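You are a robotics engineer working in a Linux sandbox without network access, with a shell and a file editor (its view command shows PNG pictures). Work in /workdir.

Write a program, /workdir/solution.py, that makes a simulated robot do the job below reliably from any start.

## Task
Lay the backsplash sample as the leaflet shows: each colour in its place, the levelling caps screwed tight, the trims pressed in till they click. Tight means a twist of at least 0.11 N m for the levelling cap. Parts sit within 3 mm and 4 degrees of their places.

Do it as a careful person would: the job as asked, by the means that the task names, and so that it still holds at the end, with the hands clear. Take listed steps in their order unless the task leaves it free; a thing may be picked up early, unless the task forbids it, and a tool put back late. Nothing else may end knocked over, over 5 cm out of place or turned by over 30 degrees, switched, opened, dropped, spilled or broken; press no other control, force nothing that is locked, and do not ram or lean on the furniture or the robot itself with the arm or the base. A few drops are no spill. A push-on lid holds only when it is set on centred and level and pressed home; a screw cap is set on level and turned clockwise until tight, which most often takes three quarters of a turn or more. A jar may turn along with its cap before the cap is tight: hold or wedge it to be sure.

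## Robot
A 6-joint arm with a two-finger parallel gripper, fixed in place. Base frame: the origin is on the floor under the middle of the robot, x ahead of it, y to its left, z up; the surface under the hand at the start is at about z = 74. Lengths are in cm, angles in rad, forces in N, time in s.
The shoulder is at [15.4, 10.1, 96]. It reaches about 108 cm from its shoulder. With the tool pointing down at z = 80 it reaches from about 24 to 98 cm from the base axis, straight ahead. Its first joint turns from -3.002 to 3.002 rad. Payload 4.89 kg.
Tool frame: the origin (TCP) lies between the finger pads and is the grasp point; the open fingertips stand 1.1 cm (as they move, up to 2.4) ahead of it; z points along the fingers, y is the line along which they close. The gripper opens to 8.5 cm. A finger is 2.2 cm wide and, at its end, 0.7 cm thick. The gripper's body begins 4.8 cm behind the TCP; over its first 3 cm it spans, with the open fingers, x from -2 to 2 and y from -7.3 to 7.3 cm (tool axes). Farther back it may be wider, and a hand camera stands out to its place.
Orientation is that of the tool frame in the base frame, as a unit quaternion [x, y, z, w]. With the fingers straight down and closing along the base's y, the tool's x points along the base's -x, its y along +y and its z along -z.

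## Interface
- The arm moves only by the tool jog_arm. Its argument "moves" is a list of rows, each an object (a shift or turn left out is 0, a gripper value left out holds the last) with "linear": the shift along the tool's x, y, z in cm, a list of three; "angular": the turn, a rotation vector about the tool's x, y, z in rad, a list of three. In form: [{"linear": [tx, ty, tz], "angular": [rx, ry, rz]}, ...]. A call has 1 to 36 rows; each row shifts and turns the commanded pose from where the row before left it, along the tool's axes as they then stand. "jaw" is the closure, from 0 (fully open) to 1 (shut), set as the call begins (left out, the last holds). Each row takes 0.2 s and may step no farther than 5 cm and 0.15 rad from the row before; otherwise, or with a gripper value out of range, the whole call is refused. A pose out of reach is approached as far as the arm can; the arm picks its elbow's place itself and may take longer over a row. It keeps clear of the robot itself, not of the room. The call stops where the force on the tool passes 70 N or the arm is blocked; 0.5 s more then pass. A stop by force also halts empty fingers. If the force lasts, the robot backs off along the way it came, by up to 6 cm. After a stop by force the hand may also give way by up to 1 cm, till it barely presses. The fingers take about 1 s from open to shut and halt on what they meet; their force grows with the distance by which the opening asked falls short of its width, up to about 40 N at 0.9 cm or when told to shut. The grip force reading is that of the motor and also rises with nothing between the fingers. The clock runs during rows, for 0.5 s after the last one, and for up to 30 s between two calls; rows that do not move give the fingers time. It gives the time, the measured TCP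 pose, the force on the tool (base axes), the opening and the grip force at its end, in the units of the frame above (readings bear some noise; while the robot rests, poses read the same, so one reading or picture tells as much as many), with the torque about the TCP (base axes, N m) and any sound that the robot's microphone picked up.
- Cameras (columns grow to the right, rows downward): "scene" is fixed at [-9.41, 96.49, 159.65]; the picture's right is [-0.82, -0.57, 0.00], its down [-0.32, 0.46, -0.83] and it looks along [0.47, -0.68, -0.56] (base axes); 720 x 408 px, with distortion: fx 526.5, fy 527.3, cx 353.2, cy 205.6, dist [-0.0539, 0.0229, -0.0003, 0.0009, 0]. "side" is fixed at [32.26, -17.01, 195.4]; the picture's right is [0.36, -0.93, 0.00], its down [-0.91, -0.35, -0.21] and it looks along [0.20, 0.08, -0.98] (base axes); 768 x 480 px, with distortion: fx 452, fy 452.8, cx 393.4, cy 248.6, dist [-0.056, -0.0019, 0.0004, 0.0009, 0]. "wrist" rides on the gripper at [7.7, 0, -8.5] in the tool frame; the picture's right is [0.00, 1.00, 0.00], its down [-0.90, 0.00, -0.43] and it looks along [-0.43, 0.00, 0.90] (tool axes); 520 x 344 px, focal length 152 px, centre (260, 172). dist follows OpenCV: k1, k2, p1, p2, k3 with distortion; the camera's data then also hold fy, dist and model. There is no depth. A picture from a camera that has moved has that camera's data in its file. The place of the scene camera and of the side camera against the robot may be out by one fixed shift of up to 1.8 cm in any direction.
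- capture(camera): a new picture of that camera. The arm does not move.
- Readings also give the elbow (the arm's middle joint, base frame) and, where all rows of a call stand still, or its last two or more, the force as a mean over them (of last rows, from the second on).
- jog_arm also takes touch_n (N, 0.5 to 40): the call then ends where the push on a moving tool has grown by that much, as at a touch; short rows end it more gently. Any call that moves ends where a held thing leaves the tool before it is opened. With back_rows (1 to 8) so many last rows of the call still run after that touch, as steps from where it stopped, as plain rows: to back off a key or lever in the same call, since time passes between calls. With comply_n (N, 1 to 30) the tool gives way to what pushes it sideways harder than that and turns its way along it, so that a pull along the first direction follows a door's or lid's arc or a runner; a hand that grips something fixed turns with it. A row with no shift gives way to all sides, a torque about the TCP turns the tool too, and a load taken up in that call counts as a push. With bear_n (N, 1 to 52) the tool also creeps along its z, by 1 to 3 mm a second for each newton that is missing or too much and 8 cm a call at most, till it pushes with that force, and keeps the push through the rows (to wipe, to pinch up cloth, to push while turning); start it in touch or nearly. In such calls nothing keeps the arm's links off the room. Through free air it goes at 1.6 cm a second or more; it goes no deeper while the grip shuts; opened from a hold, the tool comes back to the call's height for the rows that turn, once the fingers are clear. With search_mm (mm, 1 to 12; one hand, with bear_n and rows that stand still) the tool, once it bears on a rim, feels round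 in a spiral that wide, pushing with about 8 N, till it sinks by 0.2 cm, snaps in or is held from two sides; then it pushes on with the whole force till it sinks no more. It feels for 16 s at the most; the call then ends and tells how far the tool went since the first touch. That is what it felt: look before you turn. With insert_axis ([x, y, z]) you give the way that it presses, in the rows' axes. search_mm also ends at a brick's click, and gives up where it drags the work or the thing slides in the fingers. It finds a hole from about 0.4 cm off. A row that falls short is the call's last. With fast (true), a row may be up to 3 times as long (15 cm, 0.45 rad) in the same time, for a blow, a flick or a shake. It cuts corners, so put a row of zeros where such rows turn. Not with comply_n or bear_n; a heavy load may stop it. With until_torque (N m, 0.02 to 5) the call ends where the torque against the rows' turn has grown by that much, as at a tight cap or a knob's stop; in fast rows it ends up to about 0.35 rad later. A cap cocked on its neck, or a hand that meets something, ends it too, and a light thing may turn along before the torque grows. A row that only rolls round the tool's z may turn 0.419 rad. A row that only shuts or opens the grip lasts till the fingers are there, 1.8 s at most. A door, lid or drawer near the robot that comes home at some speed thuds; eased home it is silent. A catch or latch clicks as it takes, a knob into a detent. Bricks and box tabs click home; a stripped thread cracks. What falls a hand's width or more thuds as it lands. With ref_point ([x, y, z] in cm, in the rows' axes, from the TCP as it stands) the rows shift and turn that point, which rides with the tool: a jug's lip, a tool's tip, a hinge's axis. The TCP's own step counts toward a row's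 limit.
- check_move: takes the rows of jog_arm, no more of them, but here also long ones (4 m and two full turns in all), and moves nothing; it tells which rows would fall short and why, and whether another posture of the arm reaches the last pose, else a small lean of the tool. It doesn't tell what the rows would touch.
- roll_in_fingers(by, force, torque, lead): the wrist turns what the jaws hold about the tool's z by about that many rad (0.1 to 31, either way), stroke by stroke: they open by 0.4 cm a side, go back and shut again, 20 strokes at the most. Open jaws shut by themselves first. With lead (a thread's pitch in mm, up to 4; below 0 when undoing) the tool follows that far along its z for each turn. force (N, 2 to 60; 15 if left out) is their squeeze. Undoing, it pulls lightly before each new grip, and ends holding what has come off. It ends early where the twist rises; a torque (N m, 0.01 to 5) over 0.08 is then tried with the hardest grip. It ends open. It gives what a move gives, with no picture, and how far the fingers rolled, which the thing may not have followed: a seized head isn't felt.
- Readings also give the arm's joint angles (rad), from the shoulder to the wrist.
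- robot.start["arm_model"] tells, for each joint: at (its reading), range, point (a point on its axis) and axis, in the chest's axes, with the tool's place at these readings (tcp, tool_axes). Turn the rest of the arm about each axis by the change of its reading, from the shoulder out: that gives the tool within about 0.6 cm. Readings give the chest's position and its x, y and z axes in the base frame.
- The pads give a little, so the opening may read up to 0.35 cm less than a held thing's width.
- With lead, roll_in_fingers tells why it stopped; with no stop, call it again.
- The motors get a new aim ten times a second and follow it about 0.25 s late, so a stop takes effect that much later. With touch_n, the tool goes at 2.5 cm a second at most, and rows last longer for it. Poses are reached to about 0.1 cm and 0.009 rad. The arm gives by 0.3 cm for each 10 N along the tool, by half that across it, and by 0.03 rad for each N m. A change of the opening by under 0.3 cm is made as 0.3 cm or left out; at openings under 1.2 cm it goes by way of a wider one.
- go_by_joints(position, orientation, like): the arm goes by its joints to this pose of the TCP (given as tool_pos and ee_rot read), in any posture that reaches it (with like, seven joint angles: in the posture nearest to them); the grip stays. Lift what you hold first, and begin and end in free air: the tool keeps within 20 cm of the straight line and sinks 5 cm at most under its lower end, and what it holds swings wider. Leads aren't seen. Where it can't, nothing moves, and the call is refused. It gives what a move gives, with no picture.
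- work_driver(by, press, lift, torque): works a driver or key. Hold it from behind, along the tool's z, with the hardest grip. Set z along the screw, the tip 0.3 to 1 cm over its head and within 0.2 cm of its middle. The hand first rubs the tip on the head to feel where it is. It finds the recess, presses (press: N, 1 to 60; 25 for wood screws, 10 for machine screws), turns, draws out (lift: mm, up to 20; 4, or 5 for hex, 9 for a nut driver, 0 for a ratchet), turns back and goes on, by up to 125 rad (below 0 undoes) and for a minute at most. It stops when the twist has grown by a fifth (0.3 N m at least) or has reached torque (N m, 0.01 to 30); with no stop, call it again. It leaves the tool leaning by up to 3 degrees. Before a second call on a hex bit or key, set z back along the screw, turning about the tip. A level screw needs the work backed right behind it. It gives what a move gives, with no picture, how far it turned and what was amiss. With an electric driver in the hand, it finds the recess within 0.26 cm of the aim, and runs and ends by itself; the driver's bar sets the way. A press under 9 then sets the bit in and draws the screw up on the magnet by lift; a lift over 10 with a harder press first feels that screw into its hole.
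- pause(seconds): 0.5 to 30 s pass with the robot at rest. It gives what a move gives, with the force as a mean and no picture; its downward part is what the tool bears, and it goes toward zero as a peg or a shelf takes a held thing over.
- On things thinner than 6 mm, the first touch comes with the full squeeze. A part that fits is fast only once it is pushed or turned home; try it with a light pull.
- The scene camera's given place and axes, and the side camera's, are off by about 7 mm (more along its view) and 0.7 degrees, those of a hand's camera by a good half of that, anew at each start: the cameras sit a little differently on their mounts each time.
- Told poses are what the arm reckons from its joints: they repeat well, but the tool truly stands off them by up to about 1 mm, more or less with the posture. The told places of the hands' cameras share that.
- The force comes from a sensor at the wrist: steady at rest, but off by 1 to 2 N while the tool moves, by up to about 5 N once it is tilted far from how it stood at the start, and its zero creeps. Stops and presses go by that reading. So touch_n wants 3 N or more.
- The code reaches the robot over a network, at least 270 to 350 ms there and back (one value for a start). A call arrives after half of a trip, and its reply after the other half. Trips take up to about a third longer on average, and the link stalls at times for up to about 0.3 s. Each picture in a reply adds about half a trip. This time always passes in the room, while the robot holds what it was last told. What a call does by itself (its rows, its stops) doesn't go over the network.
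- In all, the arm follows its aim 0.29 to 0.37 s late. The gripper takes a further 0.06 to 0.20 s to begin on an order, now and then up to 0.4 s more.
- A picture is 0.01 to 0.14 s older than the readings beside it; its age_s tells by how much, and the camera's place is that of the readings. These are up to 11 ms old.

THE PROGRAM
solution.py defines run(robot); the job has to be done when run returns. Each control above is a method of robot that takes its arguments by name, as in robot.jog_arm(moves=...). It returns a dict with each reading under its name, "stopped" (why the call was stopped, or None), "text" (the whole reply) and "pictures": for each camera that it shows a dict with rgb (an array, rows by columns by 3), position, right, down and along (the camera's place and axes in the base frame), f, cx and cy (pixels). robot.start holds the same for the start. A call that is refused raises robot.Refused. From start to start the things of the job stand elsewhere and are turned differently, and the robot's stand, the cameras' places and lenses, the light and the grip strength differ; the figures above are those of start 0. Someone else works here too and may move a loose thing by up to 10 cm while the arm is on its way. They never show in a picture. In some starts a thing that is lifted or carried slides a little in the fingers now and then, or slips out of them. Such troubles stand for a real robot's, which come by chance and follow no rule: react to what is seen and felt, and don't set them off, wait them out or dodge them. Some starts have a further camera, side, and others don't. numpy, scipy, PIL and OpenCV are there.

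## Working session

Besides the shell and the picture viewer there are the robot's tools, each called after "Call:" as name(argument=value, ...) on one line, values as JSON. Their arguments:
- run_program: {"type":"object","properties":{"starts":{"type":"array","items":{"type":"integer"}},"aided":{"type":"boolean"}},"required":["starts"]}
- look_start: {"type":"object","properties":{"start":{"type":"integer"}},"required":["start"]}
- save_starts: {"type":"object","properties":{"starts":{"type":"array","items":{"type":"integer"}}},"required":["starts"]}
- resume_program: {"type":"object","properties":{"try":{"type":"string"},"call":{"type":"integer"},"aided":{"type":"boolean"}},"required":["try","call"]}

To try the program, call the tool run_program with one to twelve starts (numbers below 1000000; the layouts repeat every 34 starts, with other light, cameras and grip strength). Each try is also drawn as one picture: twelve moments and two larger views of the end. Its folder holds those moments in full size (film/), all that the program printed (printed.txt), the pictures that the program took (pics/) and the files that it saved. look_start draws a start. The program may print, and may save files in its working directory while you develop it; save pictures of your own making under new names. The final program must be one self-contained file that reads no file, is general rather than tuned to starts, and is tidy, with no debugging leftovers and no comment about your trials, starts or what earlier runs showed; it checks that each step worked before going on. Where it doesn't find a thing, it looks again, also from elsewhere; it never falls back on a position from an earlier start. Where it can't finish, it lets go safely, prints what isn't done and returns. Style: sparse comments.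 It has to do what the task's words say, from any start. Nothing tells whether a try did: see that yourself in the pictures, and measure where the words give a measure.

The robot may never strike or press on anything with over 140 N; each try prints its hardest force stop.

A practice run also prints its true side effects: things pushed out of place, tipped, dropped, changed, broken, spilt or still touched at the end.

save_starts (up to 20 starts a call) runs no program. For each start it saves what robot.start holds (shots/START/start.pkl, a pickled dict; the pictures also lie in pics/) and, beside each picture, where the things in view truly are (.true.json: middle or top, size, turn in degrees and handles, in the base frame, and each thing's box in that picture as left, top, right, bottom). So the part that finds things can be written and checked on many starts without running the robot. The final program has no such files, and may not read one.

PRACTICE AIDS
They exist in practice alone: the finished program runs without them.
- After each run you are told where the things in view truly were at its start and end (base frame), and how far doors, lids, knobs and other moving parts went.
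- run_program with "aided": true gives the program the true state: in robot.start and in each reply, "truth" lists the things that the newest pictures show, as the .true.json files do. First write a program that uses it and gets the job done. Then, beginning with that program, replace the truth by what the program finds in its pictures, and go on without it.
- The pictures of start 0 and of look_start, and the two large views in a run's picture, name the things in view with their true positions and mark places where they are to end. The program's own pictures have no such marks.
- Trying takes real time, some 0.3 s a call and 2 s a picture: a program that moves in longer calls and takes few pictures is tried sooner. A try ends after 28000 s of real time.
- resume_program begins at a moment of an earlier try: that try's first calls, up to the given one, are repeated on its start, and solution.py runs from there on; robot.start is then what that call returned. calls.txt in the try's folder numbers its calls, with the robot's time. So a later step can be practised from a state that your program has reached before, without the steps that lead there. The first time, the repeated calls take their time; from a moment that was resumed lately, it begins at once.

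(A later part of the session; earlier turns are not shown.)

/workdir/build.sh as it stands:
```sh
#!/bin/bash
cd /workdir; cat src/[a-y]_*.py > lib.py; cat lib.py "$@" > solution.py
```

View /workdir/runs/036_start142/film.png

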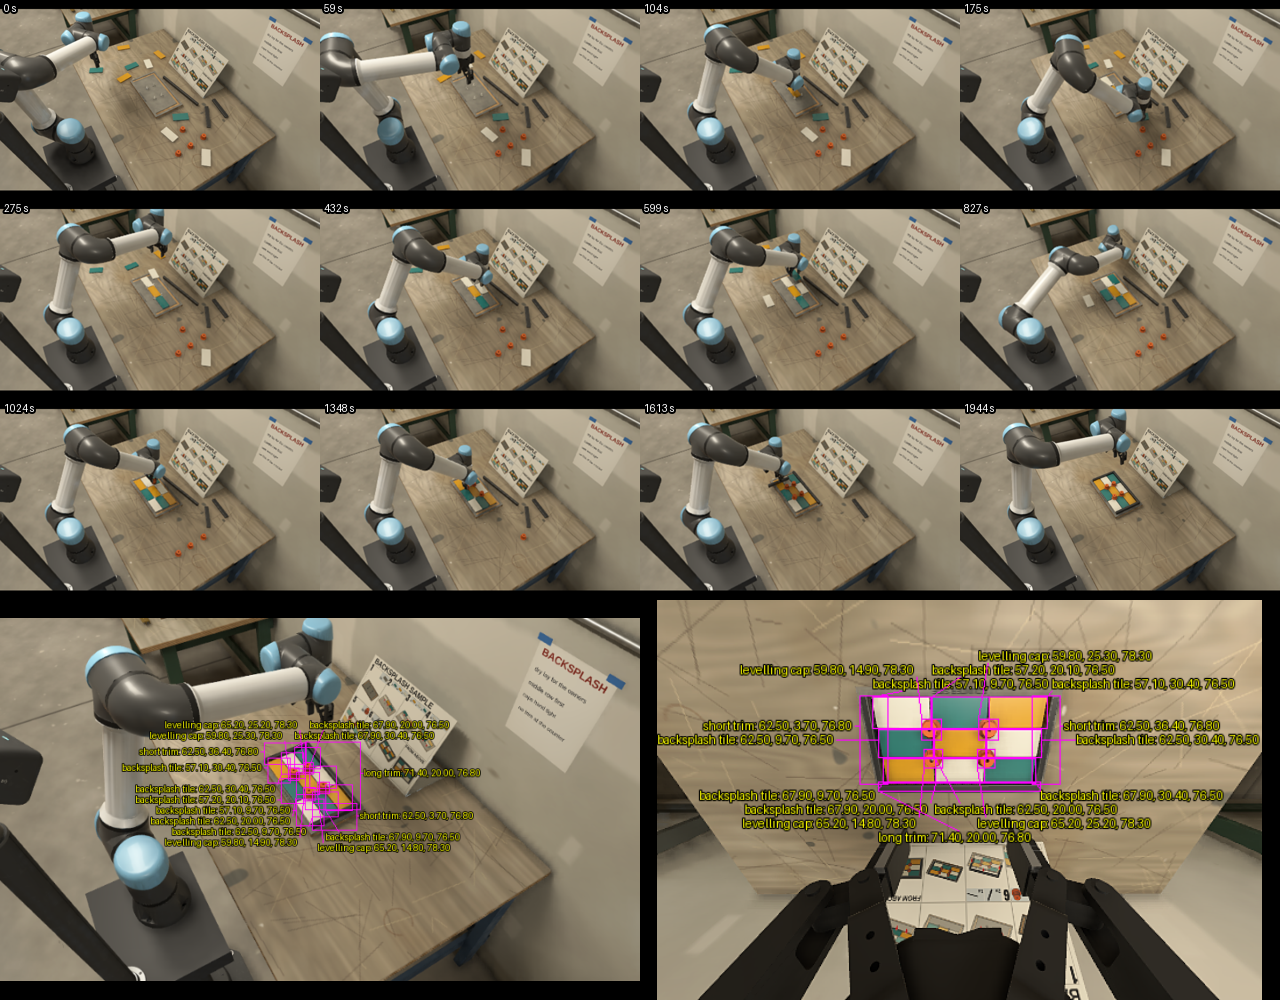

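```bash
cd /workdir && cp -r src src_036; cat drops.py; for r in 027 028 035 036; do echo $r $(cat runs/${r}_*/log.txt | grep -c "^LOST tile") $(cat runs/${r}_*/log.txt | grep -c "^LOST cap") $(cat runs/${r}_*/log.txt | grep -c "^LOST short")  $(cat runs/${r}_*/log.txt | grep -c "^LOST long"); done; grep -v "^  c" runs/026_start6/log.txt | tail -12; cat show.py
```

```text
_DROP = dict(tile=0.25, cap=0.5, long=0.7, short=0.4); _RNG = {}
_bring = Job.bring
def _bring2(self, rest, height):
    r = _RNG.setdefault('r', np.random.default_rng(int(abs(self.robot_seed) * 1000) + 1))
    k = self.held.kind; n = _RNG.get(k, 0)
    if r.random() < _DROP[k] and n < {'tile': 3, 'cap': 3}.get(k, 1):
        _RNG[k] = n + 1
        away = self.arm.goal.p - rest.p; away[2] = 0; d = r.choice([0, r.uniform(0, 12), r.uniform(8, 22)])
        p = rest.p + away / flat(away) * min(d, flat(away)) + np.r_[r.normal(0, 1, 2), 0]
        if self.board.local(p)[1] > 6: p = p - self.board.R[:, 1] * (self.board.local(p)[1] - 6)
        rest = _bring(self, Pose(p, rest.R @ rot(UP * r.normal(0, 0.02 + 0.03 * d))), height + 3.5)
        g = self.arm.goal; tilt = np.r_[r.normal(0, [0.2, {'cap': 0.45, 'tile': 0.1}.get(k, 0.02)]), 0]
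        if k == 'cap': tilt[1] = min(abs(tilt[1]) * 2, 1.0) * -1
        self.move(self.aloft(Pose(g.p - 3 * UP, g.R @ rot(tilt))), settle=0)
        self.arm.grip(self.arm.opening + 2.5); self.arm.move(self.arm.goal.shifted(3 * UP)); self.arm.grip(0)
        raise Failed('forced drop')
    return _bring(self, rest, height)
Job.bring = _bring2
_init = Job.__init__
def _init2(self, robot): _init(self, robot); self.robot_seed = float(np.asarray(robot.start['pictures']['wrist']['rgb']).mean())
Job.__init__ = _init2
027 9 0 1 1
028 8 0 2 0
035 1 1 0 0
036 11 0 0 1
tile (1, 0) teal 0 0.97 [0.09, 0.04] 0.0
hold tile white [0.08, -0.03, 0.0] [0.0, 0.001, -0.001] 0.95
seat tile 0 0.95 F [1.5, 0.3, 7.2] spot [-1.1, 1.0] Tz -4.0
seat tile 1 0.96 F [0.1, -1.2, 7.0] spot [0.3, 1.2] Tz -2.1
seat tile 2 0.96 F [0.5, -1.5, 7.3] spot [-1.0, 2.0] Tz -3.1
seat tile 3 0.97 F [0.4, -1.6, 7.2] spot [-0.2, 2.6] Tz -1.1
seat tile 4 0.96 F [0.2, -1.6, 7.0] spot [-0.2, 2.2] Tz -3.2
seat tile 5 0.96 F [0.1, -1.4, 7.0] spot [0.1, 1.2] Tz -2.2
seat tile 6 0.97 F [-0.2, -1.0, 6.8] spot [0.2, 1.5] Tz -1.2
seat tile 7 0.95 F [0.5, -1.6, 6.9] spot [-1.1, 1.6] Tz -3.0
PROBLEM lay_rows the white tile does not go down into its place
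END 1541.7
import sys,pickle,cv2,numpy as np
d=sys.argv[1]; k=float(sys.argv[2]); cols=int(sys.argv[3]); names=sys.argv[4:]
ims=[]
for n in names:
    crop=None
    if ':' in n: n,c=n.split(':'); crop=list(map(int,c.split(',')))
    im=pickle.load(open(f'{d}/{n}.pkl','rb'))['rgb'][:,:,::-1]
    if crop: im=im[crop[1]:crop[3],crop[0]:crop[2]]
    im=cv2.resize(np.ascontiguousarray(im),None,fx=k,fy=k,interpolation=cv2.INTER_CUBIC)
    cv2.putText(im,n,(5,20),0,0.6,(0,255,255),1); ims.append(im)
h=max(i.shape[0] for i in ims); w=max(i.shape[1] for i in ims)
ims=[np.pad(i,((0,h-i.shape[0]),(0,w-i.shape[1]),(0,0))) for i in ims]
while len(ims)%cols: ims.append(ims[0]*0)
cv2.imwrite('/workdir/v/s.png',np.vstack([np.hstack(ims[i:i+cols]) for i in range(0,len(ims),cols)]))
```

```bash
cd /workdir && ./build.sh dev.py drops.py && python3 -c "import solution" && python3 show.py runs/026_start6 2 2 p39 p40
```

```text
(no output)
```

View /workdir/v/s.png

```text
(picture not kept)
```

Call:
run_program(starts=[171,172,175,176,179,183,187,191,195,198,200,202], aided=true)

```text
start 171: the program ran to its end; ended at 2560 s after 940 calls; force stops 0; side effects: none; picture: runs/037_start171/film.png
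truly, at the start (base frame, cm): backsplash tile middle [54.5, 50.3, 74.5], turned 168.0 degrees; backsplash tile middle [66.0, 34.2, 74.5], turned 171.0 degrees; backsplash tile middle [88.5, 51.0, 74.5], turned -13.0 degrees; backsplash tile middle [41.9, -35.4, 74.5], turned -127.0 degrees; backsplash tile middle [72.9, 45.9, 74.5], turned 59.0 degrees; backsplash tile middle [47.1, 33.0, 74.5], turned 87.0 degrees; backsplash tile middle [59.0, 61.9, 74.5], turned 149.0 degrees; backsplash tile middle [42.0, -10.0, 74.5], turned 5.0 degrees; backsplash tile middle [73.7, -44.1, 74.5], turned 162.0 degrees; levelling cap middle [76.0, -16.4, 75.3], turned -15.0 degrees; levelling cap middle [52.3, -28.1, 75.3], turned 127.0 degrees; levelling cap middle [82.4, -7.8, 75.3], turned 141.0 degrees; levelling cap middle [53.7, -20.7, 75.3], turned 22.0 degrees; long trim middle [77.5, 11.1, 75.2], turned -90.0 degrees; short trim middle [69.0, -30.8, 74.7], turned 89.0 degrees; short trim middle [89.8, -26.4, 74.7], turned 35.0 degrees
truly, at the end (base frame, cm): backsplash tile middle [57.2, 10.1, 76.5], turned 90.0 degrees; backsplash tile middle [62.5, 20.4, 76.5], turned -90.0 degrees; backsplash tile middle [57.2, 20.4, 76.5], turned 90.0 degrees; backsplash tile middle [57.2, -0.3, 76.5], turned -90.0 degrees; backsplash tile middle [62.6, 10.1, 76.5], turned 90.0 degrees; backsplash tile middle [67.9, 20.4, 76.5], turned 90.0 degrees; backsplash tile middle [68.0, -0.4, 76.5], turned 90.0 degrees; backsplash tile middle [62.6, -0.3, 76.5], turned -90.0 degrees; backsplash tile middle [67.9, 10.1, 76.5], turned 90.0 degrees; levelling cap middle [59.8, 15.2, 78.3], turned 88.0 degrees; levelling cap middle [65.3, 4.9, 78.3], turned 30.0 degrees; levelling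 cap middle [59.9, 4.9, 78.3], turned 42.0 degrees; levelling cap middle [65.2, 15.3, 78.3], turned 61.0 degrees; long trim middle [71.4, 10.1, 76.8], turned -90.0 degrees; short trim middle [62.5, 26.4, 76.8], turned -90.0 degrees; short trim middle [62.6, -6.3, 76.8], turned -90.0 degrees

start 172: the program ran to its end; ended at 2216 s after 829 calls; force stops 0; side effects: none; picture: runs/037_start172/film.png
truly, at the start (base frame, cm): backsplash tile middle [15.9, 84.5, 74.5], turned 13.0 degrees; backsplash tile middle [30.4, 72.9, 74.5], turned 171.0 degrees; backsplash tile middle [40.5, 84.7, 74.5], turned -26.0 degrees; backsplash tile middle [66.3, 19.6, 74.5], turned 27.0 degrees; backsplash tile middle [24.5, 64.3, 74.5], turned 122.0 degrees; backsplash tile middle [-0.3, 53.6, 74.5], turned 58.0 degrees; backsplash tile middle [15.7, 58.4, 74.5], turned 144.0 degrees; backsplash tile middle [38.3, 23.2, 74.5], turned -108.0 degrees; backsplash tile middle [66.4, 6.7, 74.5], turned 36.0 degrees; levelling cap middle [84.4, 36.9, 75.3], turned 5.0 degrees; levelling cap middle [82.1, 29.4, 75.3], turned 100.0 degrees; levelling cap middle [57.2, 24.7, 75.3], turned 32.0 degrees; levelling cap middle [85.3, 15.7, 75.3], turned 154.0 degrees; long trim middle [55.8, 58.6, 75.2], turned -38.0 degrees; short trim middle [71.1, 30.8, 75.2], turned 43.0 degrees; short trim middle [80.2, 41.4, 74.7], turned -55.0 degrees
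truly, at the end (base frame, cm): backsplash tile middle [40.4, 40.5, 76.5], turned -45.0 degrees; backsplash tile middle [47.8, 33.1, 76.5], turned 135.0 degrees; backsplash tile middle [33.1, 47.7, 76.5], turned -45.0 degrees; backsplash tile middle [36.9, 51.6, 76.5], turned 135.0 degrees; backsplash tile middle [44.2, 44.3, 76.5], turned -45.0 degrees; backsplash tile middle [40.7, 55.4, 76.5], turned 135.0 degrees; backsplash tile middle [55.4, 40.8, 76.5], turned -45.0 degrees; backsplash tile middle [51.6, 37.0, 76.5], turned -45.0 degrees; backsplash tile middle [48.1, 48.1, 76.5], turned -45.0 degrees; levelling cap middle [46.0, 38.7, 78.3], turned -136.0 degrees; levelling cap middle [49.8, 42.5, 78.3], turned 25.0 degrees; levelling cap middle [42.5, 49.8, 78.3], turned -154.0 degrees; levelling cap middle [38.7, 46.0, 78.3], turned 98.0 degrees; long trim middle [50.5, 50.5, 76.8], turned -45.0 degrees; short trim middle [55.8, 32.7, 76.8], turned 135.0 degrees; short trim middle [32.7, 55.8, 76.8], turned 135.0 degrees

start 175: the program ran to its end; ended at 2687 s after 991 calls; force stops 0; side effects: none; picture: runs/037_start175/film.png
truly, at the start (base frame, cm): backsplash tile middle [45.7, 61.2, 74.5], turned 157.0 degrees; backsplash tile middle [80.2, 58.9, 74.5], turned 89.0 degrees; backsplash tile middle [71.1, 73.7, 74.5], turned 4.0 degrees; backsplash tile middle [53.7, -2.9, 74.5], turned -4.0 degrees; backsplash tile middle [45.8, 45.7, 74.5], turned -7.0 degrees; backsplash tile middle [46.1, 76.1, 74.5], turned 80.0 degrees; backsplash tile middle [66.4, 61.1, 74.5], turned 132.0 degrees; backsplash tile middle [52.6, 6.5, 74.5], turned 5.0 degrees; backsplash tile middle [64.6, -18.6, 74.5], turned -103.0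 degrees; levelling cap middle [54.4, -19.2, 75.3], turned 2.0 degrees; levelling cap middle [61.8, 4.0, 75.3], turned -122.0 degrees; levelling cap middle [79.3, -24.3, 75.3], turned -132.0 degrees; levelling cap middle [57.2, -12.7, 75.3], turned -19.0 degrees; long trim middle [79.9, 26.3, 75.2], turned -99.0 degrees; short trim middle [72.6, -2.5, 75.2], turned 4.0 degrees; short trim middle [79.5, -3.4, 74.7], turned 13.0 degrees
truly, at the end (base frame, cm): backsplash tile middle [67.9, 40.4, 76.5], turned -90.0 degrees; backsplash tile middle [57.2, 19.6, 76.5], turned 90.0 degrees; backsplash tile middle [57.2, 40.3, 76.5], turned 90.0 degrees; backsplash tile middle [62.6, 40.3, 76.5], turned 90.0 degrees; backsplash tile middle [62.6, 30.0, 76.5], turned 90.0 degrees; backsplash tile middle [57.2, 30.0, 76.5], turned 90.0 degrees; backsplash tile middle [68.0, 19.6, 76.5], turned 90.0 degrees; backsplash tile middle [62.6, 19.6, 76.5], turned -90.0 degrees; backsplash tile middle [67.9, 30.0, 76.5], turned 90.0 degrees; levelling cap middle [59.8, 35.2, 78.3], turned 111.0 degrees; levelling cap middle [65.3, 24.8, 78.3], turned 92.0 degrees; levelling cap middle [59.9, 24.8, 78.3], turned -27.0 degrees; levelling cap middle [65.2, 35.2, 78.3], turned -171.0 degrees; long trim middle [71.4, 30.0, 76.8], turned -90.0 degrees; short trim middle [62.6, 13.7, 76.8], turned 90.0 degrees; short trim middle [62.5, 46.3, 76.8], turned -90.0 degrees

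start 176: the program ran to its end; ended at 929 s after 389 calls; force stops 0; side effects: none; picture: runs/037_start176/film.png
truly, at the start (base frame, cm): backsplash tile middle [61.6, 52.8, 74.5], turned 2.0 degrees; backsplash tile middle [73.8, 48.8, 74.5], turned 77.0 degrees; backsplash tile middle [65.9, 76.8, 74.5], turned -15.0 degrees; backsplash tile middle [54.3, -12.3, 74.5], turned 104.0 degrees; backsplash tile middle [51.4, 44.2, 74.5], turned 11.0 degrees; backsplash tile middle [36.6, 62.1, 74.5], turned -26.0 degrees; backsplash tile middle [86.9, 53.9, 74.5], turned -83.0 degrees; backsplash tile middle [67.2, -5.0, 74.5], turned -25.0 degrees; backsplash tile middle [63.9, -34.9, 74.5], turned 52.0 degrees; levelling cap middle [62.8, -13.6, 75.3], turned 89.0 degrees; levelling cap middle [70.6, -23.9, 75.3], turned -22.0 degrees; levelling cap middle [60.6, -24.7, 75.3], turned -103.0 degrees; levelling cap middle [52.0, -25.2, 75.3], turned -146.0 degrees; long trim middle [79.0, 13.5, 75.2], turned 100.0 degrees; short trim middle [93.1, -12.2, 74.7], turned -7.0 degrees; short trim middle [81.9, -13.5, 74.7], turned 147.0 degrees
truly, at the end (base frame, cm): backsplash tile middle [68.0, 30.3, 76.5], turned 90.0 degrees; backsplash tile middle [67.9, 20.0, 76.5], turned 90.0 degrees; backsplash tile middle [68.0, 9.7, 76.5], turned -90.0 degrees; backsplash tile middle [62.6, 30.4, 76.5], turned -90.0 degrees; backsplash tile middle [62.5, 20.0, 76.5], turned 90.0 degrees; backsplash tile middle [46.6, 25.3, 74.5], turned -94.0 degrees; backsplash tile middle [86.9, 53.9, 74.5], turned -83.0 degrees; backsplash tile middle [62.6, 9.6, 76.5], turned -90.0 degrees; backsplash tile middle [63.9, -34.9, 74.5], turned 52.0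 degrees; levelling cap middle [62.8, -13.6, 75.3], turned 89.0 degrees; levelling cap middle [70.6, -23.9, 75.3], turned -22.0 degrees; levelling cap middle [60.6, -24.7, 75.3], turned -103.0 degrees; levelling cap middle [52.0, -25.2, 75.3], turned -146.0 degrees; long trim middle [79.0, 13.5, 75.2], turned 100.0 degrees; short trim middle [93.1, -12.2, 74.7], turned -7.0 degrees; short trim middle [81.9, -13.5, 74.7], turned 147.0 degrees
Not done: the front row, the back left cap, the back right cap, the front left cap, the front right cap, the back trim, the left trim, the right trim, the last check of the trims - no teal tile was found

start 179: the program ran to its end; ended at 12972 s after 5647 calls; force stops 0; side effects: none; picture: runs/037_start179/film.png
truly, at the start (base frame, cm): backsplash tile middle [67.5, 55.0, 74.5], turned 70.0 degrees; backsplash tile middle [46.4, 26.6, 74.5], turned 174.0 degrees; backsplash tile middle [85.6, 36.2, 74.5], turned 95.0 degrees; backsplash tile middle [53.0, -27.0, 74.5], turned -17.0 degrees; backsplash tile middle [45.4, 38.9, 74.5], turned -45.0 degrees; backsplash tile middle [40.7, 51.0, 74.5], turned 3.0 degrees; backsplash tile middle [78.6, 49.2, 74.5], turned 135.0 degrees; backsplash tile middle [59.7, -16.3, 74.5], turned -46.0 degrees; backsplash tile middle [55.0, -44.2, 74.5], turned 123.0 degrees; levelling cap middle [66.0, -33.8, 75.3], turned 4.0 degrees; levelling cap middle [75.6, -35.4, 75.3], turned 92.0 degrees; levelling cap middle [66.8, -45.2, 75.3], turned 173.0 degrees; levelling cap middle [36.0, -2.0, 75.3], turned -123.0 degrees; long trim middle [76.5, 16.2, 75.2], turned -88.0 degrees; short trim middle [72.1, -21.6, 75.2], turned 4.0 degrees; short trim middle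 [80.9, -11.9, 74.7], turned -1.0 degrees
truly, at the end (base frame, cm): backsplash tile middle [57.2, 10.0, 76.5], turned 90.0 degrees; backsplash tile middle [57.2, -0.3, 76.5], turned 90.0 degrees; backsplash tile middle [57.2, 20.4, 76.5], turned 90.0 degrees; backsplash tile middle [62.6, 20.4, 76.5], turned 90.0 degrees; backsplash tile middle [62.6, 10.1, 76.5], turned -90.0 degrees; backsplash tile middle [68.0, 20.3, 76.5], turned -91.0 degrees; backsplash tile middle [67.9, -0.4, 76.5], turned 90.0 degrees; backsplash tile middle [62.6, -0.4, 76.5], turned -90.0 degrees; backsplash tile middle [67.9, 10.0, 76.5], turned 90.0 degrees; levelling cap middle [65.3, 15.2, 78.3], turned -130.0 degrees; levelling cap middle [65.3, 4.8, 78.3], turned 17.0 degrees; levelling cap middle [59.9, 15.2, 78.3], turned 120.0 degrees; levelling cap middle [27.4, -11.5, 75.5], turned -56.0 degrees; long trim middle [76.5, 16.2, 75.2], turned -88.0 degrees; short trim middle [72.1, -21.6, 75.2], turned 4.0 degrees; short trim middle [80.9, -11.9, 74.7], turned -1.0 degrees
Not done: the front right cap, the back trim, the left trim, the right trim, the last check of the trims - no  cap could be taken

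start 183: the program ran to its end; ended at 2882 s after 1084 calls; force stops 0; side effects: none; picture: runs/037_start183/film.png
truly, at the start (base frame, cm): backsplash tile middle [59.4, 50.3, 74.5], turned -18.0 degrees; backsplash tile middle [73.2, 44.2, 74.5], turned 1.0 degrees; backsplash tile middle [70.4, 69.9, 74.5], turned 118.0 degrees; backsplash tile middle [53.3, -13.5, 74.5], turned -8.0 degrees; backsplash tile middle [46.9, 55.5, 74.5], turned 61.0 degrees; backsplash tile middle [57.2, 68.3, 74.5], turned -85.0 degrees; backsplash tile middle [73.6, 53.4, 74.5], turned 142.0 degrees; backsplash tile middle [45.9, 4.1, 74.5], turned -10.0 degrees; backsplash tile middle [54.0, -31.6, 74.5], turned -20.0 degrees; levelling cap middle [88.7, -12.5, 75.3], turned -81.0 degrees; levelling cap middle [82.8, -1.9, 75.3], turned 33.0 degrees; levelling cap middle [77.3, -33.6, 75.3], turned -15.0 degrees; levelling cap middle [68.5, -31.3, 75.3], turned -99.0 degrees; long trim middle [77.8, 22.6, 75.2], turned 88.0 degrees; short trim middle [74.7, -12.9, 74.7], turned -171.0 degrees; short trim middle [98.0, 2.4, 74.7], turned 76.0 degrees
truly, at the end (base frame, cm): backsplash tile middle [67.9, 30.4, 76.5], turned 90.0 degrees; backsplash tile middle [67.9, 20.1, 76.5], turned 90.0 degrees; backsplash tile middle [57.2, 30.4, 76.5], turned 90.0 degrees; backsplash tile middle [62.5, 30.4, 76.5], turned 90.0 degrees; backsplash tile middle [62.6, 20.1, 76.5], turned 90.0 degrees; backsplash tile middle [57.2, 20.0, 76.5], turned -90.0 degrees; backsplash tile middle [67.9, 9.7, 76.5], turned 90.0 degrees; backsplash tile middle [62.6, 9.7, 76.5], turned -90.0 degrees; backsplash tile middle [57.2, 9.7, 76.5], turned -90.0 degrees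; levelling cap middle [59.9, 14.8, 78.3], turned 1.0 degrees; levelling cap middle [65.2, 25.2, 78.3], turned 97.0 degrees; levelling cap middle [59.8, 25.2, 78.3], turned -141.0 degrees; levelling cap middle [65.3, 14.8, 78.3], turned -177.0 degrees; long trim middle [71.4, 20.1, 76.8], turned -90.0 degrees; short trim middle [62.5, 36.4, 76.8], turned 90.0 degrees; short trim middle [62.6, 3.7, 76.8], turned -90.0 degrees

start 187: the program ran to its end; ended at 4400 s after 1621 calls; force stops 0; side effects: none; picture: runs/037_start187/film.png
truly, at the start (base frame, cm): backsplash tile middle [88.1, 43.6, 74.5], turned -112.0 degrees; backsplash tile middle [82.5, 61.7, 74.5], turned 64.0 degrees; backsplash tile middle [67.9, 51.1, 74.5], turned 8.0 degrees; backsplash tile middle [52.7, -26.8, 74.5], turned -19.0 degrees; backsplash tile middle [58.1, 40.1, 74.5], turned 27.0 degrees; backsplash tile middle [54.8, 53.2, 74.5], turned -60.0 degrees; backsplash tile middle [71.1, 37.6, 74.5], turned -40.0 degrees; backsplash tile middle [54.7, -16.9, 74.5], turned 0.0 degrees; backsplash tile middle [62.8, -36.8, 74.5], turned 26.0 degrees; levelling cap middle [45.5, 2.0, 75.3], turned 109.0 degrees; levelling cap middle [80.5, -7.7, 75.3], turned 149.0 degrees; levelling cap middle [48.1, -10.6, 75.3], turned 99.0 degrees; levelling cap middle [63.8, -25.8, 75.3], turned 132.0 degrees; long trim middle [80.0, 15.5, 75.2], turned 90.0 degrees; short trim middle [74.8, -24.4, 75.2], turned -5.0 degrees; short trim middle [88.8, -25.3, 74.7], turned -140.0 degrees
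truly, at the end (base frame, cm): backsplash tile middle [57.1, 10.1, 76.5], turned -90.0 degrees; backsplash tile middle [57.1, -0.3, 76.5], turned -90.0 degrees; backsplash tile middle [57.1, 20.4, 76.5], turned 90.0 degrees; backsplash tile middle [62.4, 20.4, 76.5], turned 90.0 degrees; backsplash tile middle [62.4, 10.0, 76.5], turned 90.0 degrees; backsplash tile middle [67.8, 20.4, 76.5], turned -90.0 degrees; backsplash tile middle [67.8, -0.3, 76.5], turned -90.0 degrees; backsplash tile middle [62.5, -0.3, 76.5], turned -90.0 degrees; backsplash tile middle [67.9, 10.1, 76.5], turned 90.0 degrees; levelling cap middle [65.2, 15.3, 78.3], turned -130.0 degrees; levelling cap middle [59.8, 4.8, 78.3], turned 51.0 degrees; levelling cap middle [65.2, 4.9, 78.3], turned -95.0 degrees; levelling cap middle [59.8, 15.2, 78.3], turned -123.0 degrees; long trim middle [71.3, 10.1, 76.8], turned 90.0 degrees; short trim middle [62.4, 26.4, 76.8], turned 90.0 degrees; short trim middle [60.5, -2.6, 78.2], turned 68.0 degrees
Not done: the right trim, the last check of the trims - the short trim is not between the fingers

start 191: the program ran to its end; ended at 2920 s after 1080 calls; force stops 0; side effects: none; picture: runs/037_start191/film.png
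truly, at the start (base frame, cm): backsplash tile middle [51.5, 47.6, 74.5], turned -62.0 degrees; backsplash tile middle [80.9, 34.7, 74.5], turned 1.0 degrees; backsplash tile middle [66.9, 35.2, 74.5], turned 28.0 degrees; backsplash tile middle [55.0, -22.9, 74.5], turned 4.0 degrees; backsplash tile middle [46.2, 33.2, 74.5], turned 175.0 degrees; backsplash tile middle [63.5, 54.1, 74.5], turned -118.0 degrees; backsplash tile middle [83.8, 45.5, 74.5], turned 165.0 degrees; backsplash tile middle [45.6, -13.7, 74.5], turned 161.0 degrees; backsplash tile middle [67.8, -32.4, 74.5], turned -92.0 degrees; levelling cap middle [92.0, -20.0, 75.3], turned 118.0 degrees; levelling cap middle [78.3, 10.1, 75.3], turned -27.0 degrees; levelling cap middle [58.1, -42.4, 75.3], turned 60.0 degrees; levelling cap middle [70.9, -48.2, 75.3], turned -38.0 degrees; long trim middle [83.8, 1.3, 75.2], turned 90.0 degrees; short trim middle [73.5, -21.2, 75.2], turned -7.0 degrees; short trim middle [80.7, -19.5, 75.2], turned 0.0 degrees
truly, at the end (base frame, cm): backsplash tile middle [68.0, 20.4, 76.5], turned -91.0 degrees; backsplash tile middle [57.2, -0.3, 76.5], turned -90.0 degrees; backsplash tile middle [62.6, 10.0, 76.5], turned 90.0 degrees; backsplash tile middle [62.7, 20.4, 76.5], turned 89.0 degrees; backsplash tile middle [67.9, -0.3, 76.5], turned 90.0 degrees; backsplash tile middle [57.2, 10.0, 76.5], turned -90.0 degrees; backsplash tile middle [57.3, 20.4, 76.5], turned -91.0 degrees; backsplash tile middle [62.6, -0.3, 76.5], turned -90.0 degrees; backsplash tile middle [67.9, 10.0, 76.5], turned 90.0 degrees; levelling cap middle [59.9, 4.8, 78.3], turned -24.0 degrees; levelling cap middle [65.3, 15.2, 78.3], turned 58.0 degrees; levelling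 cap middle [65.3, 4.8, 78.3], turned 5.0 degrees; levelling cap middle [59.9, 15.2, 78.3], turned -92.0 degrees; long trim middle [71.4, 10.0, 76.8], turned -90.0 degrees; short trim middle [62.2, 24.3, 78.2], turned 92.0 degrees; short trim middle [62.6, 34.1, 75.2], turned 90.0 degrees
Not done: the left trim, the right trim, the last check of the trims - something is in the way of the short trim

start 195: the program ran to its end; ended at 2364 s after 847 calls; force stops 0; side effects: none; picture: runs/037_start195/film.png
truly, at the start (base frame, cm): backsplash tile middle [19.9, 69.0, 74.5], turned 38.0 degrees; backsplash tile middle [35.4, 77.9, 74.5], turned -6.0 degrees; backsplash tile middle [31.4, 89.4, 74.5], turned -148.0 degrees; backsplash tile middle [90.2, 18.1, 74.5], turned 56.0 degrees; backsplash tile middle [16.9, 46.2, 74.5], turned 73.0 degrees; backsplash tile middle [4.1, 65.1, 74.5], turned 63.0 degrees; backsplash tile middle [8.8, 87.1, 74.5], turned 150.0 degrees; backsplash tile middle [61.7, 14.0, 74.5], turned -119.0 degrees; backsplash tile middle [72.7, 12.9, 74.5], turned 50.0 degrees; levelling cap middle [65.2, 23.9, 75.3], turned -37.0 degrees; levelling cap middle [48.0, 17.3, 75.3], turned -146.0 degrees; levelling cap middle [87.3, 38.5, 75.3], turned 64.0 degrees; levelling cap middle [66.4, -2.7, 75.3], turned 166.0 degrees; long trim middle [50.2, 58.2, 75.2], turned -47.0 degrees; short trim middle [70.0, 29.6, 75.2], turned 36.0 degrees; short trim middle [71.9, 37.4, 75.2], turned 54.0 degrees
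truly, at the end (base frame, cm): backsplash tile middle [40.7, 55.5, 76.5], turned 135.0 degrees; backsplash tile middle [48.0, 48.2, 76.5], turned -45.0 degrees; backsplash tile middle [33.1, 47.9, 76.5], turned -45.0 degrees; backsplash tile middle [47.7, 33.2, 76.5], turned -45.0 degrees; backsplash tile middle [44.2, 44.4, 76.5], turned -45.0 degrees; backsplash tile middle [40.4, 40.6, 76.5], turned -45.0 degrees; backsplash tile middle [55.4, 40.9, 76.5], turned -45.0 degrees; backsplash tile middle [51.5, 37.0, 76.5], turned 135.0 degrees; backsplash tile middle [36.9, 51.7, 76.5], turned 135.0 degrees; levelling cap middle [49.8, 42.5, 78.3], turned -111.0 degrees; levelling cap middle [42.4, 49.9, 78.3], turned 78.0 degrees; levelling cap middle [45.9, 38.7, 78.3], turned 11.0 degrees; levelling cap middle [38.6, 46.1, 78.3], turned -8.0 degrees; long trim middle [50.4, 50.6, 76.8], turned 135.0 degrees; short trim middle [32.6, 55.9, 76.8], turned 135.0 degrees; short trim middle [55.7, 32.7, 76.8], turned 135.0 degrees

start 198: the program ran to its end; ended at 2557 s after 969 calls; force stops 0; side effects: none; picture: runs/037_start198/film.png
truly, at the start (base frame, cm): backsplash tile middle [51.1, 55.0, 74.5], turned -137.0 degrees; backsplash tile middle [77.3, 47.6, 74.5], turned 17.0 degrees; backsplash tile middle [78.2, 73.6, 74.5], turned -147.0 degrees; backsplash tile middle [92.9, -10.7, 74.5], turned -58.0 degrees; backsplash tile middle [63.6, 46.6, 74.5], turned 11.0 degrees; backsplash tile middle [54.3, 71.2, 74.5], turned -37.0 degrees; backsplash tile middle [68.2, 61.3, 74.5], turned 45.0 degrees; backsplash tile middle [52.1, -5.7, 74.5], turned 139.0 degrees; backsplash tile middle [82.5, -24.9, 74.5], turned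 176.0 degrees; levelling cap middle [42.0, 19.6, 75.3], turned 39.0 degrees; levelling cap middle [61.4, -14.0, 75.3], turned -16.0 degrees; levelling cap middle [68.7, -35.0, 75.3], turned 95.0 degrees; levelling cap middle [48.7, -20.5, 75.3], turned 143.0 degrees; long trim middle [77.9, 20.3, 75.2], turned -97.0 degrees; short trim middle [78.1, -12.8, 75.2], turned -30.0 degrees; short trim middle [59.6, -34.8, 74.7], turned 19.0 degrees
truly, at the end (base frame, cm): backsplash tile middle [67.8, 30.4, 76.5], turned -90.0 degrees; backsplash tile middle [57.1, 9.7, 76.5], turned 90.0 degrees; backsplash tile middle [67.9, 9.7, 76.5], turned -90.0 degrees; backsplash tile middle [67.9, 20.1, 76.5], turned -90.0 degrees; backsplash tile middle [62.5, 20.0, 76.5], turned 90.0 degrees; backsplash tile middle [57.2, 20.1, 76.5], turned -90.0 degrees; backsplash tile middle [57.1, 30.4, 76.5], turned -90.0 degrees; backsplash tile middle [62.6, 9.7, 76.5], turned 90.0 degrees; backsplash tile middle [62.5, 30.5, 76.5], turned -90.0 degrees; levelling cap middle [65.2, 25.3, 78.3], turned 96.0 degrees; levelling cap middle [59.8, 25.3, 78.3], turned 86.0 degrees; levelling cap middle [59.8, 14.9, 78.3], turned -160.0 degrees; levelling cap middle [65.2, 14.9, 78.3], turned 65.0 degrees; long trim middle [71.4, 20.1, 76.8], turned 90.0 degrees; short trim middle [62.5, 3.7, 76.8], turned -90.0 degrees; short trim middle [62.5, 36.4, 76.8], turned -90.0 degrees

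start 200: the program ran to its end; ended at 2135 s after 757 calls; force stops 0; side effects: none; picture: runs/037_start200/film.png
truly, at the start (base frame, cm): backsplash tile middle [74.7, 56.4, 74.5], turned 8.0 degrees; backsplash tile middle [68.6, 34.8, 74.5], turned 21.0 degrees; backsplash tile middle [52.2, 60.2, 74.5], turned -173.0 degrees; backsplash tile middle [57.6, -23.5, 74.5], turned -1.0 degrees; backsplash tile middle [44.6, 20.4, 74.5], turned 172.0 degrees; backsplash tile middle [54.7, 48.7, 74.5], turned 20.0 degrees; backsplash tile middle [89.1, 42.9, 74.5], turned 9.0 degrees; backsplash tile middle [58.1, -15.5, 74.5], turned -3.0 degrees; backsplash tile middle [42.7, -27.1, 74.5], turned 141.0 degrees; levelling cap middle [90.6, -13.2, 75.3], turned -92.0 degrees; levelling cap middle [44.0, -36.3, 75.3], turned 173.0 degrees; levelling cap middle [40.3, -2.2, 75.3], turned -80.0 degrees; levelling cap middle [60.4, -41.2, 75.3], turned -164.0 degrees; long trim middle [80.8, 2.9, 75.2], turned -82.0 degrees; short trim middle [76.6, -23.7, 75.2], turned -15.0 degrees; short trim middle [67.8, -24.8, 74.7], turned 164.0 degrees
truly, at the end (base frame, cm): backsplash tile middle [57.2, 10.1, 76.5], turned -90.0 degrees; backsplash tile middle [67.9, 10.1, 76.5], turned -90.0 degrees; backsplash tile middle [68.0, -0.3, 76.5], turned 90.0 degrees; backsplash tile middle [62.6, 20.4, 76.5], turned 90.0 degrees; backsplash tile middle [62.6, 10.1, 76.5], turned 90.0 degrees; backsplash tile middle [67.9, 20.4, 76.5], turned 90.0 degrees; backsplash tile middle [57.2, 20.4, 76.5], turned 90.0 degrees; backsplash tile middle [62.5, -0.3, 76.5], turned -90.0 degrees; backsplash tile middle [57.1, -0.3, 76.5], turned 90.0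 degrees; levelling cap middle [59.8, 4.9, 78.3], turned -170.0 degrees; levelling cap middle [59.8, 15.3, 78.3], turned -143.0 degrees; levelling cap middle [65.2, 15.3, 78.3], turned 0.0 degrees; levelling cap middle [65.2, 4.9, 78.3], turned 139.0 degrees; long trim middle [71.4, 10.1, 76.8], turned 90.0 degrees; short trim middle [62.5, -6.3, 76.8], turned 90.0 degrees; short trim middle [62.5, 26.4, 76.8], turned 90.0 degrees

start 202: the program ran to its end; ended at 3862 s after 1385 calls; force stops 0; side effects: none; picture: runs/037_start202/film.png
truly, at the start (base frame, cm): backsplash tile middle [52.4, 45.0, 74.5], turned -9.0 degrees; backsplash tile middle [63.6, 34.3, 74.5], turned 11.0 degrees; backsplash tile middle [73.9, 53.3, 74.5], turned 176.0 degrees; backsplash tile middle [52.7, -24.9, 74.5], turned -10.0 degrees; backsplash tile middle [36.6, 31.0, 74.5], turned -159.0 degrees; backsplash tile middle [54.8, 62.5, 74.5], turned 48.0 degrees; backsplash tile middle [70.5, 43.8, 74.5], turned -8.0 degrees; backsplash tile middle [70.4, -32.4, 74.5], turned 40.0 degrees; backsplash tile middle [56.0, -36.3, 74.5], turned -16.0 degrees; levelling cap middle [64.1, -20.4, 75.3], turned -108.0 degrees; levelling cap middle [89.5, -11.7, 75.3], turned -112.0 degrees; levelling cap middle [74.7, -45.0, 75.3], turned 69.0 degrees; levelling cap middle [91.9, -21.2, 75.3], turned -119.0 degrees; long trim middle [76.8, 4.0, 75.2], turned -90.0 degrees; short trim middle [45.7, -43.4, 74.7], turned 91.0 degrees; short trim middle [79.1, -21.6, 74.7], turned 86.0 degrees
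truly, at the end (base frame, cm): backsplash tile middle [62.5, -0.4, 76.5], turned 90.0 degrees; backsplash tile middle [67.9, 10.0, 76.5], turned -90.0 degrees; backsplash tile middle [68.0, -0.4, 76.5], turned 90.0 degrees; backsplash tile middle [62.5, 20.3, 76.5], turned 90.0 degrees; backsplash tile middle [57.2, 20.4, 76.5], turned -90.0 degrees; backsplash tile middle [67.9, 20.3, 76.5], turned 90.0 degrees; backsplash tile middle [62.6, 9.9, 76.5], turned -90.0 degrees; backsplash tile middle [57.2, 10.0, 76.5], turned 90.0 degrees; backsplash tile middle [57.1, -0.4, 76.5], turned -90.0 degrees; levelling cap middle [65.2, 15.2, 78.3], turned -6.0 degrees; levelling cap middle [59.8, 4.8, 78.3], turned -69.0 degrees; levelling cap middle [65.2, 4.8, 78.3], turned 0.0 degrees; levelling cap middle [59.8, 15.2, 78.3], turned -9.0 degrees; long trim middle [71.4, 10.0, 76.8], turned -90.0 degrees; short trim middle [62.5, 26.3, 76.8], turned -90.0 degrees; short trim middle [62.5, -6.4, 76.8], turned -90.0 degrees
```

```bash
cd /workdir; python3 sum.py 037 > /tmp/s037.txt; awk '/^## start/{p=($2=="start176"||$2=="start191")} p' /tmp/s037.txt | cut -c1-700 | head -60
```

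```text
## start176 
 c144 PROBLEM lay_rows forced drop c145 LOST tile [-22.1, 1.2, 10.5] c157 STRAY teal tile p35 at [-22.0, 1.5, -0.4] fill 0.98 err [0.0, 0.0, -0.1] yaw 0 tilt 15/13 f-tealS f-amber 
 c261 PROBLEM lay_rows forced drop c262 LOST tile [-9.5, -10.7, 10.4] c274 STRAY teal tile p51 at [-9.0, -10.8, -0.1] fill 0.99 err [-0.1, -0.0, -0.1] yaw 0 tilt 22/23 f-tealS c295 STRAY teal tile p56 at [-6.0, -18.0, -1.6] fill 0.99 err [-0.0, 0.0, -0.1] yaw -0 tilt 2/0 
 c301 PROBLEM lay_rows the teal tile is not between the fingers c314 STRAY teal tile p62 at [-9.5, -17.1, -1.6] fill 0.98 err [-0.0, 0.0, -0.1] yaw -0 tilt 2/0 
 c327 PROBLEM lay_rows forced drop c328 LOST tile [-5.2, -11.5, 10.4] c389 END 928.8  | Not done: the front row, the back left cap, the back right cap, the front left cap, the front right cap, the back trim, the left trim, the right trim, the last check of the trims - no teal tile was found
## start191 
 c39 PROBLEM lay_rows the amber tile is not between the fingers c52 STRAY amber tile p21 at [-30.3, 6.9, -1.5] fill 0.97 err [0.1, 0.0, -0.0] yaw 0 tilt 4/0 
 c108 PROBLEM lay_rows forced drop c109 LOST tile [15.3, -8.2, 9.9] c121 STRAY teal tile p33 at [14.7, -7.8, 0.5] fill 0.99 err [0.1, 0.0, -0.0] yaw -1 tilt 3/0 f-tealS 
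 c128 PROBLEM lay_rows the teal tile left the fingers c129 LOST tile [21.0, -18.0, 5.4] c141 STRAY teal tile p38 at [18.6, -13.8, -1.5] fill 0.99 err [0.0, -0.0, -0.1] yaw 0 tilt 3/0 
 c149 PROBLEM lay_rows the teal tile left the fingers c150 LOST tile [18.1, -12.8, 6.3] c162 STRAY teal tile p44 at [18.6, -13.7, -1.6] fill 0.98 err [0.1, 0.0, -0.1] yaw -0 tilt 2/0 
 c210 PROBLEM lay_rows forced drop c211 LOST tile [13.9, 6.0, 9.5] c223 STRAY white tile p55 at [14.0, 6.0, 1.0] fill 0.96 err [0.1, -0.0, -0.1] yaw 1 tilt 12/14 f-whiteS 
 c286 PROBLEM lay_rows the amber tile left the fingers c287 LOST tile [4.1, 2.1, 9.3] c299 STRAY amber tile p68 at [-0.2, -1.9, 2.0] fill 0.75 err [0.1, -0.1, -0.4] yaw 1 tilt 16/10 f-amberS c320 STRAY amber tile p73 at [-9.2, -21.0, -1.6] fill 0.97 err [0.1, -0.0, -0.2] yaw -0 tilt 1/0 
 c397 PROBLEM lay_rows the amber tile left the fingers c398 LOST tile [-31.4, 16.4, 6.2] c410 STRAY amber tile p87 at [-35.5, 21.0, -1.6] fill 0.98 err [0.1, 0.0, -0.1] yaw -0 tilt 2/0 
 c577 PROBLEM fit_trim the long trim left the fingers c578 LOST long [6.1, 17.2, 8.6] c590 STRAY long trim p113 at [8.5, 21.5, -0.9] fill 0.92 err [0.2, 0.1, -0.1] yaw -0 tilt 1/0 
 c606 PROBLEM fit_trim forced drop c607 LOST long [0.6, 4.7, 12.0] c619 STRAY long trim p119 at [-0.1, 7.3, 1.8] fill 0.86 err [0.2, 0.6, 0.0] yaw 0 tilt 33/90 f-longS R-1 b0.02 s0.05 P2.2/T/31.1/2.09 
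 c699 PROBLEM fit_trim forced drop c700 LOST short [-14.0, -0.8, 11.8] c712 STRAY short trim p129 at [-14.3, -0.7, 2.2] fill 0.30 err [0.3, 0.2, -0.1] yaw -0 tilt 7/0 
 c724 PROBLEM fit_trim something is in the way of the short trim c741 STRAY short trim p135 at [-24.1, 0.2, -0.7] fill 0.53 err [0.2, 0.1, 0.0] yaw 0 tilt 13/0 c748 STRAY short trim p138 at [-14.2, -0.8, 2.3] fill 0.28 err [0.0, 0.1, 0.1] yaw -0 tilt 5/0 
 c762 PROBLEM fit_trim something is in the way of the short trim c779 STRAY short trim p145 at [-24.0, 0.2, -0.7] fill 0.54 err [0.3, -0.0, 0.1] yaw -1 tilt 5/0 c786 STRAY short trim p148 at [-14.3, -0.6, 2.3] fill 0.28 err [0.3, 0.1, 0.0] yaw 1 tilt 3/0 
 c800 PROBLEM fit_trim something is in the way of the short trim c817 STRAY short trim p155 at [-24.0, 0.2, -0.6] fill 0.53 err [0.3, -0.1, 0.2] yaw -0 tilt 5/0 c824 STRAY short trim p158 at [-14.4, -0.6, 2.3] fill 0.27 err [0.2, 0.1, 0.1] yaw 0 tilt 7/0 
 c838 PROBLEM fit_trim something is in the way of the short trim c855 STRAY short trim p165 at [-24.1, -0.0, -0.4] fill 0.56 err [0.0, 0.0, 0.3] yaw -1 tilt 4/0 
 c867 PROBLEM fit_trim something is in the way of the short trim c884 STRAY short trim p171 at [-24.0, 0.1, -0.6] fill 0.56 err [0.1, -0.0, 0.1] yaw -0 tilt 5/0 
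 c896 PROBLEM fit_trim something is in the way of the short trim c913 STRAY short trim p177 at [-24.0, 0.1, -0.6] fill 0.55 err [0.2, -0.0, 0.2] yaw -0 tilt 6/0 
 c925 PROBLEM fit_trim something is in the way of the short trim c942 STRAY short trim p183 at [-24.1, 0.1, -0.6] fill 0.52 err [0.2, 0.1, 0.2] yaw -1 tilt 15/0 c948 STRAY short trim p186 at [-14.2, -0.5, 2.1] fill 0.30 err [0.2, -0.1, -0.1] yaw 1 tilt 7/0 
 c962 PROBLEM fit_trim something is in the way of the short trim c971 track [-0.07, 0.01] 0.05 0.96 0.59 c979 STRAY short trim p193 at [-24.0, 0.2, -0.6] fill 0.54 err [0.2, 0.0, 0.2] yaw -1 tilt 4/0 c985 STRAY short trim p196 at [-14.4, -0.4, 2.2] fill 0.24 err [0.2, 0.1, -0.1] yaw 0 tilt 4/0 
 c999 PROBLEM fit_trim something is in the way of the short trim c1016 STRAY short trim p203 at [-24.0, 0.2, -0.7] fill 0.54 err [0.3, 0.0, 0.1] yaw -0 tilt 2/0 c1022 STRAY short trim p206 at [-14.4, -0.2, 2.2] fill 0.24 err [0.4, 0.0, -0.1] yaw 1 tilt 1/0 
 c1036 PROBLEM fit_trim something is in the way of the short trim c1053 STRAY short trim p213 at [-24.0, 0.0, -0.6] fill 0.50 err [0.0, -0.0, 0.1] yaw -0 tilt 2/0 c1059 STRAY short trim p216 at [-14.4, -0.4, 2.1] fill 0.28 err [0.0, 0.1, -0.1] yaw 0 tilt 8/0 
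 c1073 PROBLEM fit_trim something is in the way of the short trim c1080 END 2919.8  | Not done: the left trim, the right trim, the last check of the trims - something is in the way of the short trim
```

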